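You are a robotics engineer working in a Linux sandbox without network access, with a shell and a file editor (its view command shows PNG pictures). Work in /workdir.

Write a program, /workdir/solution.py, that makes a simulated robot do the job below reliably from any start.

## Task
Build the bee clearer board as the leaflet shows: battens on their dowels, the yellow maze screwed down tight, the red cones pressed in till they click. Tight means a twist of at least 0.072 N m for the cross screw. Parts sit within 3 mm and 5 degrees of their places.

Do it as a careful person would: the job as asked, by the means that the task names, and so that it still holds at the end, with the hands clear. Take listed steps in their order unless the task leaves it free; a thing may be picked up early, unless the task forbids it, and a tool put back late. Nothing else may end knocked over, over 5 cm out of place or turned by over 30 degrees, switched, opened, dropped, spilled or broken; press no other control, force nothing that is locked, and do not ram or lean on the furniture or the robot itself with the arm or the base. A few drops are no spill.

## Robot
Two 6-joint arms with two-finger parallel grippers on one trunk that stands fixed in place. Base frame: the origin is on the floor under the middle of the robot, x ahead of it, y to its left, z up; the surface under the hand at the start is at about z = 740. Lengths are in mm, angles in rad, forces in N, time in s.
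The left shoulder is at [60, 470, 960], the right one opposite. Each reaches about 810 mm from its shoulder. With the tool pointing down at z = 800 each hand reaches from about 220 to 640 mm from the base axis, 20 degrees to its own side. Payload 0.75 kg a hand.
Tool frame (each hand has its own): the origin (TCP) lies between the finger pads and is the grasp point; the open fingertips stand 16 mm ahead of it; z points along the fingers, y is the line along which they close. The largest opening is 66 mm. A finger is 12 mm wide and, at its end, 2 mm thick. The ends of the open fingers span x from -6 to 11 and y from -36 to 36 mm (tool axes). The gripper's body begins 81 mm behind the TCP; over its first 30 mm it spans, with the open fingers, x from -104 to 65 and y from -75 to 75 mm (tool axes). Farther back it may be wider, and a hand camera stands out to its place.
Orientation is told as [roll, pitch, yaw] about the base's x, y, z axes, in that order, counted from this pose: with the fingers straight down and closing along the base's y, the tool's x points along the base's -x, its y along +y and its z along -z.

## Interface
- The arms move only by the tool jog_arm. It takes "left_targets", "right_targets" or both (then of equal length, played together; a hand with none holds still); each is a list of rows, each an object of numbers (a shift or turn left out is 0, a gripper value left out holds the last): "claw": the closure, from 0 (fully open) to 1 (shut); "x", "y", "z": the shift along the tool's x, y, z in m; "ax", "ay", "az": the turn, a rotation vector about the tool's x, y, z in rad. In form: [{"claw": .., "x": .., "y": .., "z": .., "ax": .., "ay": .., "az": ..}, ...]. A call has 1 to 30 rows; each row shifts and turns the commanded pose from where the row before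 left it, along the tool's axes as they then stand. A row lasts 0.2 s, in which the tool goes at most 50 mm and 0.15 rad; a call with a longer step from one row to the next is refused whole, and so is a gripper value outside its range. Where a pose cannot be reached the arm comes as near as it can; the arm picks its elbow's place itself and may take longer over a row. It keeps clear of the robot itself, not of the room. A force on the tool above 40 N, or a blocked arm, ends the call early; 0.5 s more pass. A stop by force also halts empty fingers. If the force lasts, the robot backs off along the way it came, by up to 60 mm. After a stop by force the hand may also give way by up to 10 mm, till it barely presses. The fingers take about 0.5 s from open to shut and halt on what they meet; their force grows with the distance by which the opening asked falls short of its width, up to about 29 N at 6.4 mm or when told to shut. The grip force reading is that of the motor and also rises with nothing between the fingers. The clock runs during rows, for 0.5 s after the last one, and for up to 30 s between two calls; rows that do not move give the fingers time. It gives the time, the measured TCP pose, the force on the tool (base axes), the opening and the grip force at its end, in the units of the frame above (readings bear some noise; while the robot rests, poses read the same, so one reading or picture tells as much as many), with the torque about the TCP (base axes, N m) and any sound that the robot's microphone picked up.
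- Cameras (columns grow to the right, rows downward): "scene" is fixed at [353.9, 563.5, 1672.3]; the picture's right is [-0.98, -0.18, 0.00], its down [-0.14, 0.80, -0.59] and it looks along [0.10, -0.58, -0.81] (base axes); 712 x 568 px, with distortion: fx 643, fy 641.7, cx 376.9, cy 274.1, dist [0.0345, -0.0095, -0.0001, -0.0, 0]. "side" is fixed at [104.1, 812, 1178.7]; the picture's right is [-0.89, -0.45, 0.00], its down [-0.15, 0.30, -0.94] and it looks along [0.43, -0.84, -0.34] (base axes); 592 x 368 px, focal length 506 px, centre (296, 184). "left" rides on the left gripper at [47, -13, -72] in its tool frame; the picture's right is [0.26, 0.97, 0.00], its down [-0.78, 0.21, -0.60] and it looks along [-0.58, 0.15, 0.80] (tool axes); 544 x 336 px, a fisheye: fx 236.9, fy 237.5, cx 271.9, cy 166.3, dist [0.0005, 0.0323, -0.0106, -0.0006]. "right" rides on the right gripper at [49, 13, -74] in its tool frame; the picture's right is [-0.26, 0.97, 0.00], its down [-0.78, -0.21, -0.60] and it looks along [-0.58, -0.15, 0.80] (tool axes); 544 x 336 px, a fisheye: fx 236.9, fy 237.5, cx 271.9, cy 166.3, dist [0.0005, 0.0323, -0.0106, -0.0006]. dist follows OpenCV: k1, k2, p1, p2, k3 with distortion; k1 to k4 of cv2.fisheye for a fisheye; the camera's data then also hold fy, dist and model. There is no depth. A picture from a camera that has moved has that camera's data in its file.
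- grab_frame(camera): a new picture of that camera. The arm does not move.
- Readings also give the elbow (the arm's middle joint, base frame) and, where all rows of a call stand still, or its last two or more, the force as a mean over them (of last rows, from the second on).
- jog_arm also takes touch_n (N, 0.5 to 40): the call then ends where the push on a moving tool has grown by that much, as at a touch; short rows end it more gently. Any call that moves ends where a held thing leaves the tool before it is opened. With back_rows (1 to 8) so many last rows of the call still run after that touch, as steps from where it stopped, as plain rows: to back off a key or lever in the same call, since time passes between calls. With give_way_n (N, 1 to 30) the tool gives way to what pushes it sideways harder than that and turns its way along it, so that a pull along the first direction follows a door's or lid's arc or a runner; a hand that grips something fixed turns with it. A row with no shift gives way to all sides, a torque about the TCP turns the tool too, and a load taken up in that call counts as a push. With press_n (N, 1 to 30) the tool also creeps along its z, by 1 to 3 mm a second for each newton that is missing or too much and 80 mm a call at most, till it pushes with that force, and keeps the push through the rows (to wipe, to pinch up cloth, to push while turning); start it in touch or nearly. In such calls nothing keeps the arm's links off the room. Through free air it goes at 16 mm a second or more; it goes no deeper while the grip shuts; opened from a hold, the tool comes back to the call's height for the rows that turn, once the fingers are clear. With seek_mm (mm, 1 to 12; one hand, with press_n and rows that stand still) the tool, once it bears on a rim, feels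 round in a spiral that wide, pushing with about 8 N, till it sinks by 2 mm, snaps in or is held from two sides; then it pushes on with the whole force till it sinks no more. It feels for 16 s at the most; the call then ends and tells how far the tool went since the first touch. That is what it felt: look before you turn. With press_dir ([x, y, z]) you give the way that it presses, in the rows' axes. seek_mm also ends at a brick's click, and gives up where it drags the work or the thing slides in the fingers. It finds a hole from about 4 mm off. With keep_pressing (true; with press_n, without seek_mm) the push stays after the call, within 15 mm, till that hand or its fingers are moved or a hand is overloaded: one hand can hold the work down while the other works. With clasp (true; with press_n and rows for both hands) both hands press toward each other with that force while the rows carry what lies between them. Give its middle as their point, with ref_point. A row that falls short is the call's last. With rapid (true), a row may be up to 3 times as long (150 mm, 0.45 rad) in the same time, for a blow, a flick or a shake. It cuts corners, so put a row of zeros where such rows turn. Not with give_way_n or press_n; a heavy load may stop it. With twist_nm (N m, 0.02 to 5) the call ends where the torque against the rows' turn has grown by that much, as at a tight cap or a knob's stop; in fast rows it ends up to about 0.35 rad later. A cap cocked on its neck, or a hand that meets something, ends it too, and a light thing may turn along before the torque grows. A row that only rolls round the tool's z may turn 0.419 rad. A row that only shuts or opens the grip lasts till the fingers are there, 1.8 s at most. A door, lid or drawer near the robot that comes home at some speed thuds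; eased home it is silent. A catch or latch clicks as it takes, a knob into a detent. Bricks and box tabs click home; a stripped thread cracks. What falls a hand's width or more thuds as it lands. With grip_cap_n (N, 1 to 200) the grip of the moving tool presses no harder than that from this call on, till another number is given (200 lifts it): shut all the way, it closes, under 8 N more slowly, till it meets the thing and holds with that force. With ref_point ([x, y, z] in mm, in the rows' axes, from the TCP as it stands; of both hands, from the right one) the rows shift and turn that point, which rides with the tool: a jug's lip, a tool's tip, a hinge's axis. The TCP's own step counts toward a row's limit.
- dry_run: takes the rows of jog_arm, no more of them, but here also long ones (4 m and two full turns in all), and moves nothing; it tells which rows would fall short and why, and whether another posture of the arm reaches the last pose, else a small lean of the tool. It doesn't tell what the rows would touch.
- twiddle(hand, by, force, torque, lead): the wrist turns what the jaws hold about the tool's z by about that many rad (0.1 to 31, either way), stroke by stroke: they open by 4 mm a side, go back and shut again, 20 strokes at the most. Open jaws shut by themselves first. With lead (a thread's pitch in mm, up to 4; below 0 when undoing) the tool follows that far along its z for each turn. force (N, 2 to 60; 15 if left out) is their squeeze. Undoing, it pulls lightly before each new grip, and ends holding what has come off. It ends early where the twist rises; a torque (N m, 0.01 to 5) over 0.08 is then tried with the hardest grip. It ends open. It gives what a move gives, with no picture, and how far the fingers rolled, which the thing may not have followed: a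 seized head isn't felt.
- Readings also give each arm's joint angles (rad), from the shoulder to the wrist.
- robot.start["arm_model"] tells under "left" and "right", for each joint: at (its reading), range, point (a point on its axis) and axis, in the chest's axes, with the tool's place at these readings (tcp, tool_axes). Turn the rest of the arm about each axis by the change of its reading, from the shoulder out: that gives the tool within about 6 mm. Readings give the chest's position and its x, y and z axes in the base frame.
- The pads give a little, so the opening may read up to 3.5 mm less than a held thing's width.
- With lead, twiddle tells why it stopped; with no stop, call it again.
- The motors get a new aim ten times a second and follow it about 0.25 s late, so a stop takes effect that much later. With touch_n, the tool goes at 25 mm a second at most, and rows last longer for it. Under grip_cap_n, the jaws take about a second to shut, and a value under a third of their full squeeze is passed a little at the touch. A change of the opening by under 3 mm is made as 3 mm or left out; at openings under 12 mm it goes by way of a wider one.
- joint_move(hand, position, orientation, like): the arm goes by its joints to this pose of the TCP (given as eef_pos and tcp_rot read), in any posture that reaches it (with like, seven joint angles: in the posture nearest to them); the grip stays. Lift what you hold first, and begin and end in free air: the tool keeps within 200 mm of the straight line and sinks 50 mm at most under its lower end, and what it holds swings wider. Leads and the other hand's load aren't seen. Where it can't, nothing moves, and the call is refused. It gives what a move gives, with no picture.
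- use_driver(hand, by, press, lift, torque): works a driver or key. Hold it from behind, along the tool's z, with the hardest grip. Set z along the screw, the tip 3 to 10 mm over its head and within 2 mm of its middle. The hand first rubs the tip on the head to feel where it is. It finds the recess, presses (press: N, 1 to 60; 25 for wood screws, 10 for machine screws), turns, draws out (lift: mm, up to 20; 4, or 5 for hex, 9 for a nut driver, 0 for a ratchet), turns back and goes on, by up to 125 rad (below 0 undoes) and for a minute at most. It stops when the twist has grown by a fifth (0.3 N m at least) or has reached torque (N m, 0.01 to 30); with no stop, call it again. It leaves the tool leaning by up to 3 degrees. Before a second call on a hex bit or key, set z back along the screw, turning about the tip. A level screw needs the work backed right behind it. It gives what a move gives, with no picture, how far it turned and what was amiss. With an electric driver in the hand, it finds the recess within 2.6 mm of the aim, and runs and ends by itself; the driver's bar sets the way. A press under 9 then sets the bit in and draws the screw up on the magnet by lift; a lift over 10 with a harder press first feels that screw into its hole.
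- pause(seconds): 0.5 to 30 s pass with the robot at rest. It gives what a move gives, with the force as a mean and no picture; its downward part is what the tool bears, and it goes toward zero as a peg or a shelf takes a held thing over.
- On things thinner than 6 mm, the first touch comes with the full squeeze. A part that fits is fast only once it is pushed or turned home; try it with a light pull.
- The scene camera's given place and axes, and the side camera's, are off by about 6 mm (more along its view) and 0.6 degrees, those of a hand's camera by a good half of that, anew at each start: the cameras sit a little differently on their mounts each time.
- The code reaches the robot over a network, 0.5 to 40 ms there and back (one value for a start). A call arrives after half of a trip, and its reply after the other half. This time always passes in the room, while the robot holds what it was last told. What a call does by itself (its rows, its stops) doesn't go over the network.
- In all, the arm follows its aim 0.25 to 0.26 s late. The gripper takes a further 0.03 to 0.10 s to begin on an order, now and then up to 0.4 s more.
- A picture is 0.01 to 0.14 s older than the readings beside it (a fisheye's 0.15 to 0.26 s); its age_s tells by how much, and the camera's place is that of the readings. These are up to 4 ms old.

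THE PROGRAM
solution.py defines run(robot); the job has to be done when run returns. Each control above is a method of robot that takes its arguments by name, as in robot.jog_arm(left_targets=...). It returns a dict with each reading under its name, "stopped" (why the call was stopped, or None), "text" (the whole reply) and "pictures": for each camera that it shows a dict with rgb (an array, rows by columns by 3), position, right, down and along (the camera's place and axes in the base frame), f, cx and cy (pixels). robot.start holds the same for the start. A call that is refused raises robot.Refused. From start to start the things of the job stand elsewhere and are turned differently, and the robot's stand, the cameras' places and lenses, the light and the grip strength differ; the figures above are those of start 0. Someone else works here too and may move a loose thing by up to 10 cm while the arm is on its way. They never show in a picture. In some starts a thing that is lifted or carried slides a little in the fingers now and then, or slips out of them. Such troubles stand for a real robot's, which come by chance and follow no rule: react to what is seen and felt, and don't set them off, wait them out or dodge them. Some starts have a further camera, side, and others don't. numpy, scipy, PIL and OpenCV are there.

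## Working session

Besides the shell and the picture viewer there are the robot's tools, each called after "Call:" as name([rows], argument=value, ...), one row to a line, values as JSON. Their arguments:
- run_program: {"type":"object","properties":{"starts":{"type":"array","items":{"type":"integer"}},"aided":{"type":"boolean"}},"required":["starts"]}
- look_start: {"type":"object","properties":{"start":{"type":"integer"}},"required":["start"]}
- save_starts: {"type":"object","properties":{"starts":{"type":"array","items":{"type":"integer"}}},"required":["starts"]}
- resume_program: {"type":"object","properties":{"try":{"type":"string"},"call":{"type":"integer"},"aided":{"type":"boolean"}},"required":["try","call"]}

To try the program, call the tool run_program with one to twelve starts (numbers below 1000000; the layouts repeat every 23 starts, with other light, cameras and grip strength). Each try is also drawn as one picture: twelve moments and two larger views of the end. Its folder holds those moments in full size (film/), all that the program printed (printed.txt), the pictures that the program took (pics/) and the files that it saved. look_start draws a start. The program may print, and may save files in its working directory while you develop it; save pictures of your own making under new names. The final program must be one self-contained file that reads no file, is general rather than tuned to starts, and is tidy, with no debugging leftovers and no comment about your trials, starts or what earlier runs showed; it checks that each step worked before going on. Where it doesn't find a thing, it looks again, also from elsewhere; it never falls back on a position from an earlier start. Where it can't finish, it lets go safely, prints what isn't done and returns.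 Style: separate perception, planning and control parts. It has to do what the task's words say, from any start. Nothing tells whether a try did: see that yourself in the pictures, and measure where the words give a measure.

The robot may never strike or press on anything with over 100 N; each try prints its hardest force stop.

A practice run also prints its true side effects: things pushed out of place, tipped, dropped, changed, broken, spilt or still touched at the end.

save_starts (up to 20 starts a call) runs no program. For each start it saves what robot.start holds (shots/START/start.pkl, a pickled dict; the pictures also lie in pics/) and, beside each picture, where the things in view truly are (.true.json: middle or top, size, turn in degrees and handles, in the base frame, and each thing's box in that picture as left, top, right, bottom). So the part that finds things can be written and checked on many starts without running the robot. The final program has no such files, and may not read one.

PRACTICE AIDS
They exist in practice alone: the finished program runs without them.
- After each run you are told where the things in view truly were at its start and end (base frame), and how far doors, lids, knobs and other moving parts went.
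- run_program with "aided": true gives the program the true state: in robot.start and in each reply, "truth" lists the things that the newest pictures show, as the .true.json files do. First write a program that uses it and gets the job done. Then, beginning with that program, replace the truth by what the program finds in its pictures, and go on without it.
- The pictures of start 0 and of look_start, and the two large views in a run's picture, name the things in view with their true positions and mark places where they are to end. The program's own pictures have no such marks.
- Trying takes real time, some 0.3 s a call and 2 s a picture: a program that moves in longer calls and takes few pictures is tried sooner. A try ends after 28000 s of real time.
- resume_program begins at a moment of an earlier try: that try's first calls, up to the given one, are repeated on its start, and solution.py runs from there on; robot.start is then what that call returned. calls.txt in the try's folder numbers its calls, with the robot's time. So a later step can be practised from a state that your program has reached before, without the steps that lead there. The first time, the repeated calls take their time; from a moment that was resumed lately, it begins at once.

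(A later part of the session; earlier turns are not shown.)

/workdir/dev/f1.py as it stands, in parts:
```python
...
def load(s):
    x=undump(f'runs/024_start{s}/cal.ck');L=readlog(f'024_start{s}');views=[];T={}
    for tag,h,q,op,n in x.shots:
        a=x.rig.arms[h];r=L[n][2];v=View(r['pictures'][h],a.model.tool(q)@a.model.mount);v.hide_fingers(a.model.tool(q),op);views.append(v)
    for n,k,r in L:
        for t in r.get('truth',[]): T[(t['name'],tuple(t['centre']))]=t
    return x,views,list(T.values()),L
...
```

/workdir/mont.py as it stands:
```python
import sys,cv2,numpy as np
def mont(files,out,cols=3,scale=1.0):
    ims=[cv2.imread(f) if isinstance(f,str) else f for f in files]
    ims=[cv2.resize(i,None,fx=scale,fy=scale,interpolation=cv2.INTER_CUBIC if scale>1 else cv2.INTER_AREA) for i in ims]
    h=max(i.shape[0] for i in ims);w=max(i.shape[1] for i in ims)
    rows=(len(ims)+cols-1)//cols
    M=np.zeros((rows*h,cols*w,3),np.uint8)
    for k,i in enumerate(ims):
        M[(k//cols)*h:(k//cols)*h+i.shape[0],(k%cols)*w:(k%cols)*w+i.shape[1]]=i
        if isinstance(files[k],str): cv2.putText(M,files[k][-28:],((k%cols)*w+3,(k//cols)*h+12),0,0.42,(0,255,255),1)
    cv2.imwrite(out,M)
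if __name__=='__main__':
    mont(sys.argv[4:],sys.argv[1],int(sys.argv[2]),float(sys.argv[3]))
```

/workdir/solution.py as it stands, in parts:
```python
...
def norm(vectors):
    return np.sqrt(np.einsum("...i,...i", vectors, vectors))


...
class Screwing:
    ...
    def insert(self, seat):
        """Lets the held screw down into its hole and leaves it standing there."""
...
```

Call:
run_program(starts=[340,341,342,343,344,345,346,347,348,349])

```text
start 340: the program ran to its end; ended at 1548 s after 929 calls; force stops 0; side effects: none; picture: runs/088_start340/film.png
truly, at the start (base frame, mm): clearer board middle [591.0, -100.0, 753.0], turned -90.0 degrees; long batten middle [393.0, -90.0, 749.0], turned -92.0 degrees; short batten middle [483.0, 221.0, 749.0], turned -179.0 degrees; long batten middle [446.0, -105.0, 749.0], turned -91.0 degrees; short batten middle [683.0, 296.0, 749.0], turned 18.0 degrees; escape maze middle [543.0, -427.0, 745.0], turned -6.0 degrees; escape cone middle [519.0, 359.0, 752.0], turned -133.0 degrees; escape cone middle [433.0, 312.0, 752.0], turned -42.0 degrees; escape cone middle [410.0, -408.0, 752.0], turned -151.0 degrees; escape cone middle [390.0, -480.0, 752.0], turned 88.0 degrees
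truly, at the end (base frame, mm): clearer board middle [432.0, -6.0, 753.0], turned -90.0 degrees; long batten middle [527.0, -6.0, 758.0], turned -91.0 degrees; short batten middle [434.0, 244.0, 758.0], turned 180.0 degrees; long batten middle [337.0, -5.0, 758.0], turned -91.0 degrees; short batten middle [430.0, -256.0, 758.0], turned 179.0 degrees; escape maze middle [432.0, -5.0, 754.0], turned 89.0 degrees; escape cone middle [395.0, 165.0, 769.0], turned -18.0 degrees; escape cone middle [471.0, 164.0, 769.0], turned -29.0 degrees; escape cone middle [392.0, -175.0, 769.0], turned 18.0 degrees; escape cone middle [468.0, -176.0, 769.0], turned 17.0 degrees; cross screw middle [431.0, -76.0, 753.0], turned -154.0 degrees; cross screw middle [432.0, 64.0, 753.0], turned -61.0 degrees; wing nut middle [526.0, 685.0, 862.0], turned -30.0 degrees; scrap tray middle [595.0, 500.0, 751.0], turned -90.0 degrees; stubby screwdriver middle [666.0, -513.0, 756.0], turned -5.0 degrees; roof board middle [555.0, 735.0, 845.0], turned -30.0 degrees
The board is built.

start 341: the program ran to its end; ended at 1452 s after 811 calls; force stops 0; side effects: none; picture: runs/088_start341/film.png
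truly, at the start (base frame, mm): clearer board middle [557.0, -132.0, 753.0], turned -96.0 degrees; long batten middle [333.0, -101.0, 749.0], turned -88.0 degrees; short batten middle [566.0, 177.0, 749.0], turned -5.0 degrees; long batten middle [383.0, -176.0, 749.0], turned -89.0 degrees; short batten middle [706.0, 252.0, 749.0], turned -168.0 degrees; escape maze middle [544.0, -447.0, 745.0], turned -178.0 degrees; escape cone middle [396.0, 320.0, 752.0], turned 156.0 degrees; escape cone middle [356.0, 204.0, 752.0], turned -42.0 degrees; escape cone middle [546.0, -586.0, 752.0], turned 139.0 degrees; escape cone middle [371.0, -556.0, 752.0], turned -160.0 degrees; stubby screwdriver middle [517.0, -531.0, 756.0], turned 0.0 degrees
truly, at the end (base frame, mm): clearer board middle [406.0, -110.0, 753.0], turned -89.0 degrees; long batten middle [501.0, -109.0, 758.0], turned -89.0 degrees; short batten middle [402.0, 140.0, 758.0], turned 1.0 degrees; long batten middle [311.0, -111.0, 758.0], turned -89.0 degrees; short batten middle [408.0, -360.0, 758.0], turned 1.0 degrees; escape maze middle [406.0, -111.0, 754.0], turned -89.0 degrees; escape cone middle [441.0, 60.0, 769.0], turned -180.0 degrees; escape cone middle [365.0, 59.0, 769.0], turned -65.0 degrees; escape cone middle [370.0, -281.0, 769.0], turned 44.0 degrees; escape cone middle [446.0, -280.0, 769.0], turned 47.0 degrees; cross screw middle [406.0, -180.0, 753.0], turned -29.0 degrees; cross screw middle [405.0, -40.0, 753.0], turned -155.0 degrees; stubby screwdriver middle [517.0, -531.0, 756.0], turned 0.0 degrees; scrap tray middle [545.0, 450.0, 751.0], turned -90.0 degrees; roof board middle [505.0, 685.0, 845.0], turned -30.0 degrees
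Mishap: the short batten is not seen where it was.
The board is built.

start 342: the program ran to its end; ended at 1444 s after 834 calls; force stops 0; side effects: none; picture: runs/088_start342/film.png
truly, at the start (base frame, mm): clearer board middle [636.0, -79.0, 753.0], turned -92.0 degrees; long batten middle [391.0, -107.0, 749.0], turned -87.0 degrees; short batten middle [614.0, 237.0, 749.0], turned 7.0 degrees; long batten middle [458.0, 31.0, 749.0], turned -90.0 degrees; short batten middle [630.0, 374.0, 749.0], turned 20.0 degrees; escape maze middle [601.0, -420.0, 745.0], turned 1.0 degrees; escape cone middle [395.0, 263.0, 752.0], turned 74.0 degrees; escape cone middle [439.0, 425.0, 752.0], turned -96.0 degrees; escape cone middle [431.0, -439.0, 752.0], turned -31.0 degrees; escape cone middle [435.0, -526.0, 752.0], turned -97.0 degrees
truly, at the end (base frame, mm): clearer board middle [443.0, -22.0, 753.0], turned -91.0 degrees; long batten middle [538.0, -23.0, 758.0], turned -91.0 degrees; short batten middle [448.0, 229.0, 758.0], turned -1.0 degrees; long batten middle [348.0, -19.0, 758.0], turned -91.0 degrees; short batten middle [438.0, -271.0, 758.0], turned 179.0 degrees; escape maze middle [443.0, -22.0, 754.0], turned 89.0 degrees; escape cone middle [408.0, 149.0, 769.0], turned -10.0 degrees; escape cone middle [484.0, 148.0, 769.0], turned -30.0 degrees; escape cone middle [477.0, -192.0, 769.0], turned 70.0 degrees; escape cone middle [401.0, -191.0, 769.0], turned -6.0 degrees; cross screw middle [441.0, -92.0, 753.0], turned -168.0 degrees; cross screw middle [444.0, 48.0, 753.0], turned -67.0 degrees; wing nut middle [526.0, 685.0, 862.0], turned -30.0 degrees; scrap tray middle [595.0, 500.0, 751.0],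 turned -90.0 degrees; stubby screwdriver middle [633.0, -493.0, 756.0], turned -1.0 degrees; roof board middle [555.0, 735.0, 845.0], turned -30.0 degrees
The board is built.

start 343: the program ran to its end; ended at 1372 s after 783 calls; force stops 0; side effects: none; picture: runs/088_start343/film.png
truly, at the start (base frame, mm): clearer board middle [640.0, -91.0, 753.0], turned -91.0 degrees; long batten middle [393.0, -99.0, 749.0], turned -89.0 degrees; short batten middle [674.0, 237.0, 749.0], turned -18.0 degrees; long batten middle [475.0, -68.0, 749.0], turned -92.0 degrees; short batten middle [653.0, 331.0, 749.0], turned -6.0 degrees; escape maze middle [611.0, -412.0, 745.0], turned -10.0 degrees; escape cone middle [425.0, 392.0, 752.0], turned -170.0 degrees; escape cone middle [423.0, 292.0, 752.0], turned 132.0 degrees; escape cone middle [401.0, -450.0, 752.0], turned -94.0 degrees; escape cone middle [393.0, -519.0, 752.0], turned 151.0 degrees
truly, at the end (base frame, mm): clearer board middle [438.0, -28.0, 753.0], turned -92.0 degrees; long batten middle [533.0, -32.0, 758.0], turned -92.0 degrees; short batten middle [447.0, 222.0, 758.0], turned -2.0 degrees; long batten middle [343.0, -25.0, 758.0], turned -92.0 degrees; short batten middle [430.0, -279.0, 758.0], turned 178.0 degrees; escape maze middle [438.0, -29.0, 754.0], turned 88.0 degrees; escape cone middle [406.0, 143.0, 769.0], turned 56.0 degrees; escape cone middle [482.0, 140.0, 769.0], turned 80.0 degrees; escape cone middle [471.0, -200.0, 769.0], turned 145.0 degrees; escape cone middle [395.0, -197.0, 769.0], turned -13.0 degrees; cross screw middle [436.0, -98.0, 753.0], turned -172.0 degrees; stubby screwdriver middle [537.0, -501.0, 756.0], turned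 16.0 degrees; wing nut middle [526.0, 685.0, 862.0], turned -30.0 degrees; scrap tray middle [595.0, 500.0, 751.0], turned -90.0 degrees; roof board middle [555.0, 735.0, 845.0], turned -30.0 degrees; nest board middle [555.0, 735.0, 829.0], turned -30.0 degrees
The board is built.

start 344: the program ran to its end; ended at 1330 s after 786 calls; force stops 0; side effects: none; picture: runs/088_start344/film.png
truly, at the start (base frame, mm): clearer board middle [571.0, -150.0, 753.0], turned -89.0 degrees; long batten middle [360.0, -133.0, 749.0], turned -91.0 degrees; short batten middle [654.0, 334.0, 749.0], turned -167.0 degrees; long batten middle [416.0, -82.0, 749.0], turned -93.0 degrees; short batten middle [704.0, 208.0, 749.0], turned -22.0 degrees; escape maze middle [536.0, -474.0, 745.0], turned 9.0 degrees; escape cone middle [360.0, 281.0, 752.0], turned 153.0 degrees; escape cone middle [455.0, 251.0, 752.0], turned 107.0 degrees; escape cone middle [432.0, -588.0, 752.0], turned 143.0 degrees; escape cone middle [346.0, -512.0, 752.0], turned 168.0 degrees
truly, at the end (base frame, mm): clearer board middle [394.0, -112.0, 753.0], turned -90.0 degrees; long batten middle [490.0, -112.0, 758.0], turned -90.0 degrees; short batten middle [393.0, -362.0, 758.0], turned 0.0 degrees; long batten middle [299.0, -111.0, 758.0], turned -90.0 degrees; short batten middle [396.0, 139.0, 758.0], turned 0.0 degrees; escape maze middle [394.0, -112.0, 754.0], turned 90.0 degrees; escape cone middle [357.0, 59.0, 769.0], turned -27.0 degrees; escape cone middle [433.0, 58.0, 769.0], turned -70.0 degrees; escape cone middle [432.0, -282.0, 769.0], turned 36.0 degrees; escape cone middle [356.0, -281.0, 769.0], turned -38.0 degrees; cross screw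 middle [394.0, -182.0, 753.0], turned 10.0 degrees; cross screw middle [395.0, -42.0, 753.0], turned -142.0 degrees; wing nut middle [476.0, 635.0, 862.0], turned -30.0 degrees; scrap tray middle [545.0, 450.0, 751.0], turned -90.0 degrees; roof board middle [505.0, 685.0, 845.0], turned -30.0 degrees; nest board middle [505.0, 685.0, 829.0], turned -30.0 degrees
The board is built.

start 345: the program ran to its end; ended at 1342 s after 733 calls; force stops 0; side effects: none; picture: runs/088_start345/film.png
truly, at the start (base frame, mm): clearer board middle [553.0, -135.0, 753.0], turned -91.0 degrees; long batten middle [347.0, -143.0, 749.0], turned -86.0 degrees; short batten middle [579.0, 189.0, 749.0], turned -12.0 degrees; long batten middle [403.0, -122.0, 749.0], turned -91.0 degrees; short batten middle [654.0, 297.0, 749.0], turned -173.0 degrees; escape maze middle [557.0, -446.0, 745.0], turned -1.0 degrees; escape cone middle [334.0, 197.0, 752.0], turned 156.0 degrees; escape cone middle [451.0, 293.0, 752.0], turned 133.0 degrees; escape cone middle [408.0, -451.0, 752.0], turned -42.0 degrees; escape cone middle [350.0, -530.0, 752.0], turned -74.0 degrees; stubby screwdriver middle [524.0, -548.0, 756.0], turned 31.0 degrees
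truly, at the end (base frame, mm): clearer board middle [388.0, -120.0, 753.0], turned -89.0 degrees; long batten middle [483.0, -119.0, 758.0], turned -90.0 degrees; short batten middle [386.0, 131.0, 758.0], turned 0.0 degrees; long batten middle [293.0, -120.0, 758.0], turned -89.0 degrees; short batten middle [390.0, -370.0, 758.0], turned 1.0 degrees; escape maze middle [388.0, -120.0, 754.0], turned 91.0 degrees; escape cone middle [348.0, 50.0, 769.0], turned 90.0 degrees; escape cone middle [424.0, 51.0, 769.0], turned -92.0 degrees; escape cone middle [427.0, -289.0, 769.0], turned -5.0 degrees; escape cone middle [351.0, -290.0, 769.0], turned 42.0 degrees; cross screw middle [388.0, -190.0, 753.0], turned -171.0 degrees; cross screw middle [387.0, -50.0, 753.0], turned -141.0 degrees; wing nut middle [476.0, 635.0, 862.0], turned -30.0 degrees; scrap tray middle [545.0, 450.0, 751.0], turned -90.0 degrees; stubby screwdriver middle [524.0, -548.0, 756.0], turned 31.0 degrees; roof board middle [505.0, 685.0, 845.0], turned -30.0 degrees
The board is built.

start 346: the program ran to its end; ended at 1408 s after 794 calls; force stops 0; side effects: none; picture: runs/088_start346/film.png
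truly, at the start (base frame, mm): clearer board middle [529.0, -199.0, 753.0], turned -90.0 degrees; long batten middle [285.0, -198.0, 749.0], turned -89.0 degrees; short batten middle [518.0, 97.0, 749.0], turned -3.0 degrees; long batten middle [363.0, -132.0, 749.0], turned -92.0 degrees; short batten middle [394.0, 252.0, 749.0], turned 13.0 degrees; escape maze middle [490.0, -505.0, 745.0], turned 0.0 degrees; escape cone middle [407.0, 174.0, 752.0], turned -38.0 degrees; escape cone middle [284.0, 114.0, 752.0], turned 133.0 degrees; escape cone middle [288.0, -565.0, 752.0], turned -94.0 degrees; escape cone middle [355.0, -526.0, 752.0], turned -176.0 degrees; stubby screwdriver middle [492.0, -575.0, 756.0], turned -4.0 degrees
truly, at the end (base frame, mm): clearer board middle [394.0, -121.0, 753.0], turned -90.0 degrees; long batten middle [489.0, -120.0, 758.0], turned -90.0 degrees; short batten middle [396.0, -371.0, 758.0], turned 0.0 degrees; long batten middle [299.0, -121.0, 758.0], turned -90.0 degrees; short batten middle [393.0, 129.0, 758.0], turned 0.0 degrees; escape maze middle [394.0, -120.0, 754.0], turned 91.0 degrees; escape cone middle [431.0, 50.0, 769.0], turned -49.0 degrees; escape cone middle [355.0, 49.0, 769.0], turned 6.0 degrees; escape cone middle [433.0, -290.0, 769.0], turned 143.0 degrees; escape cone middle [357.0, -291.0, 769.0], turned -67.0 degrees; cross screw middle [394.0, -191.0, 753.0], turned -139.0 degrees; cross screw middle [394.0, -51.0, 753.0], turned -8.0 degrees; scrap tray middle [495.0, 400.0, 751.0], turned -90.0 degrees; stubby screwdriver middle [492.0, -575.0, 756.0], turned -4.0 degrees
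The board is built.

start 347: the program ran to its end; ended at 1501 s after 868 calls; force stops 0; side effects: none; picture: runs/088_start347/film.png
truly, at the start (base frame, mm): clearer board middle [643.0, -78.0, 753.0], turned -95.0 degrees; long batten middle [411.0, -155.0, 749.0], turned -90.0 degrees; short batten middle [592.0, 222.0, 749.0], turned 0.0 degrees; long batten middle [470.0, -93.0, 749.0], turned -93.0 degrees; short batten middle [584.0, 285.0, 749.0], turned 165.0 degrees; escape maze middle [581.0, -430.0, 745.0], turned -11.0 degrees; escape cone middle [625.0, 386.0, 752.0], turned -9.0 degrees; escape cone middle [406.0, 224.0, 752.0], turned -110.0 degrees; escape cone middle [447.0, -448.0, 752.0], turned 152.0 degrees; escape cone middle [419.0, -530.0, 752.0], turned 67.0 degrees
truly, at the end (base frame, mm): clearer board middle [426.0, -92.0, 753.0], turned -89.0 degrees; long batten middle [522.0, -91.0, 758.0], turned -89.0 degrees; short batten middle [421.0, 158.0, 758.0], turned 1.0 degrees; long batten middle [332.0, -94.0, 758.0], turned -89.0 degrees; short batten middle [432.0, -342.0, 758.0], turned 1.0 degrees; escape maze middle [426.0, -93.0, 754.0], turned 91.0 degrees; escape cone middle [385.0, 77.0, 769.0], turned -27.0 degrees; escape cone middle [461.0, 78.0, 769.0], turned 52.0 degrees; escape cone middle [468.0, -261.0, 769.0], turned 12.0 degrees; escape cone middle [392.0, -263.0, 769.0], turned -17.0 degrees; cross screw middle [428.0, -162.0, 753.0], turned 33.0 degrees; cross screw middle [425.0, -22.0, 753.0], turned -53.0 degrees; stubby screwdriver middle [553.0, -515.0, 756.0], turned -2.0 degrees; wing nut middle [526.0, 685.0, 862.0], turned -30.0 degrees; scrap tray middle [595.0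, 500.0, 751.0], turned -90.0 degrees; roof board middle [555.0, 735.0, 845.0], turned -30.0 degrees
The board is built.

start 348: the program ran to its end; ended at 1327 s after 746 calls; force stops 0; side effects: none; picture: runs/088_start348/film.png
truly, at the start (base frame, mm): clearer board middle [576.0, -89.0, 753.0], turned -98.0 degrees; long batten middle [343.0, -114.0, 749.0], turned -94.0 degrees; short batten middle [613.0, 277.0, 749.0], turned 179.0 degrees; long batten middle [401.0, -125.0, 749.0], turned -89.0 degrees; short batten middle [548.0, 225.0, 749.0], turned 2.0 degrees; escape maze middle [520.0, -426.0, 745.0], turned -15.0 degrees; escape cone middle [398.0, 328.0, 752.0], turned -56.0 degrees; escape cone middle [398.0, 236.0, 752.0], turned 88.0 degrees; escape cone middle [357.0, -493.0, 752.0], turned -130.0 degrees; escape cone middle [764.0, -463.0, 752.0], turned -170.0 degrees; cross screw middle [667.0, -458.0, 754.0], turned -90.0 degrees; cross screw middle [667.0, -502.0, 754.0], turned -90.0 degrees
truly, at the end (base frame, mm): clearer board middle [389.0, -105.0, 753.0], turned -90.0 degrees; long batten middle [485.0, -105.0, 758.0], turned -90.0 degrees; short batten middle [390.0, -355.0, 758.0], turned 0.0 degrees; long batten middle [295.0, -105.0, 758.0], turned -90.0 degrees; short batten middle [389.0, 145.0, 758.0], turned 0.0 degrees; escape maze middle [389.0, -105.0, 754.0], turned 90.0 degrees; escape cone middle [351.0, 65.0, 769.0], turned -19.0 degrees; escape cone middle [427.0, 66.0, 769.0], turned 22.0 degrees; escape cone middle [428.0, -274.0, 769.0], turned -120.0 degrees; escape cone middle [352.0, -275.0, 769.0], turned -68.0 degrees; cross screw middle [389.0, -175.0, 753.0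], turned -31.0 degrees; cross screw middle [389.0, -35.0, 753.0], turned -62.0 degrees; wing nut middle [476.0, 635.0, 862.0], turned -30.0 degrees; scrap tray middle [545.0, 450.0, 751.0], turned -90.0 degrees; roof board middle [505.0, 685.0, 845.0], turned -30.0 degrees; stubby screwdriver middle [586.0, -550.0, 756.0], turned 32.0 degrees
The board is built.

start 349: the program ran to its end; ended at 1386 s after 797 calls; force stops 0; side effects: none; picture: runs/088_start349/film.png
truly, at the start (base frame, mm): clearer board middle [580.0, -128.0, 753.0], turned -97.0 degrees; long batten middle [339.0, -73.0, 749.0], turned -87.0 degrees; short batten middle [533.0, 211.0, 749.0], turned 16.0 degrees; long batten middle [411.0, -119.0, 749.0], turned -91.0 degrees; short batten middle [342.0, 356.0, 749.0], turned -91.0 degrees; escape maze middle [548.0, -462.0, 745.0], turned -3.0 degrees; escape cone middle [616.0, 329.0, 752.0], turned 141.0 degrees; escape cone middle [491.0, 317.0, 752.0], turned -115.0 degrees; escape cone middle [392.0, -426.0, 752.0], turned 5.0 degrees; escape cone middle [355.0, -545.0, 752.0], turned -149.0 degrees; stubby screwdriver middle [565.0, -542.0, 756.0], turned -19.0 degrees
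truly, at the end (base frame, mm): clearer board middle [405.0, -103.0, 753.0], turned -90.0 degrees; long batten middle [500.0, -103.0, 758.0], turned -90.0 degrees; short batten middle [405.0, 147.0, 758.0], turned 0.0 degrees; long batten middle [310.0, -103.0, 758.0], turned -90.0 degrees; short batten middle [405.0, -353.0, 758.0], turned 180.0 degrees; escape maze middle [405.0, -104.0, 754.0], turned 90.0 degrees; escape cone middle [367.0, 67.0, 769.0], turned -29.0 degrees; escape cone middle [443.0, 67.0, 769.0], turned 38.0 degrees; escape cone middle [443.0, -273.0, 769.0], turned -36.0 degrees; escape cone middle [367.0, -273.0, 769.0], turned -11.0 degrees; cross screw middle [405.0, -173.0, 753.0], turned 16.0 degrees; cross screw middle [405.0, -33.0, 753.0], turned -154.0 degrees; wing nut middle [476.0, 635.0, 862.0], turned -30.0 degrees; scrap tray middle [545.0, 450.0, 751.0], turned -90.0 degrees; stubby screwdriver middle [565.0, -542.0, 756.0], turned -19.0 degrees; roof board middle [505.0, 685.0, 845.0], turned -30.0 degrees
The board is built.
```

```bash
cd /workdir; cmp solution.py runs/088_start349/solution.py && echo same; cp solution.py dev/good_088.py; grep -n "open(\|pickle\|truth\|imwrite\|print(" solution.py; python - <<'E'
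import os,json,sys
import numpy as np
sys.path.insert(0,'/workdir')
from mont import mont
d='runs/088_start343/pics/'
fs=sorted([f for f in os.listdir(d) if f.endswith('json')],key=lambda f:int(f.split('_')[0]))
def aimed(f,p):
    j=json.load(open(d+f));s=np.array(p)-j['position'];return np.linalg.norm(s)<190 and s@j['along']/np.linalg.norm(s)>0.9
left=[f for f in fs if 'scene' not in f and 'side' not in f and aimed(f,(440,41,757))]
right=[f for f in fs if 'scene' not in f and 'side' not in f and aimed(f,(436,-98,757))]
print(left,right)
last=[f for f in fs if 'left' in f][-2:]
mont([d+f[:-4]+'png' for f in [left[-1],right[-1]]+last],'v/a.png',2,1.2)
E
```

```text
same
2724:                print(f"Mishap: {mishap}.")
2730:        print("Not done: " + ", ".join(undone) + "." if undone else "The board is built.")
['232_right.json', '272_right.json', '329_right.json', '342_left.json', '367_left.json', '380_left.json', '403_left.json', '431_left.json', '449_left.json', '468_left.json', '486_left.json'] ['288_right.json', '302_right.json', '500_right.json', '524_right.json', '549_right.json', '573_right.json', '581_right.json', '601_right.json', '614_right.json', '632_right.json']
```

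View /workdir/v/a.png

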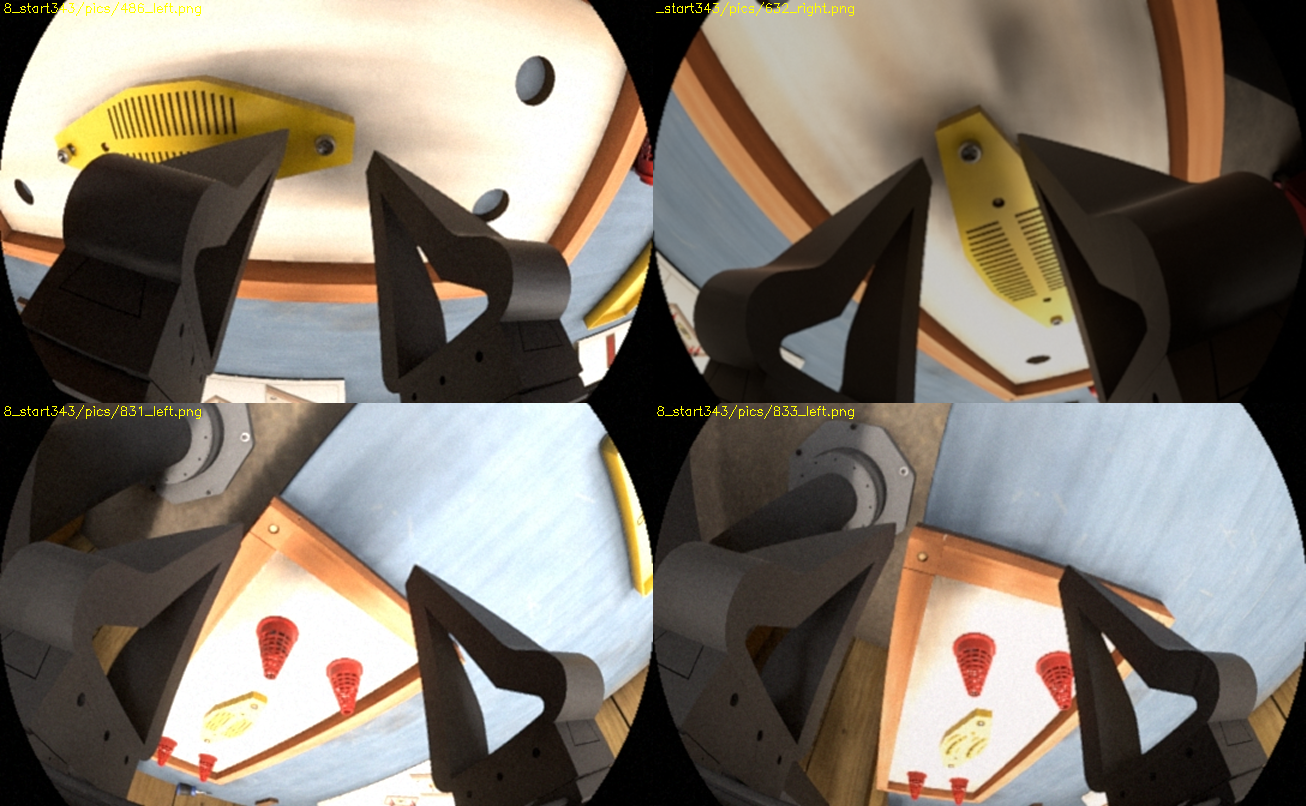

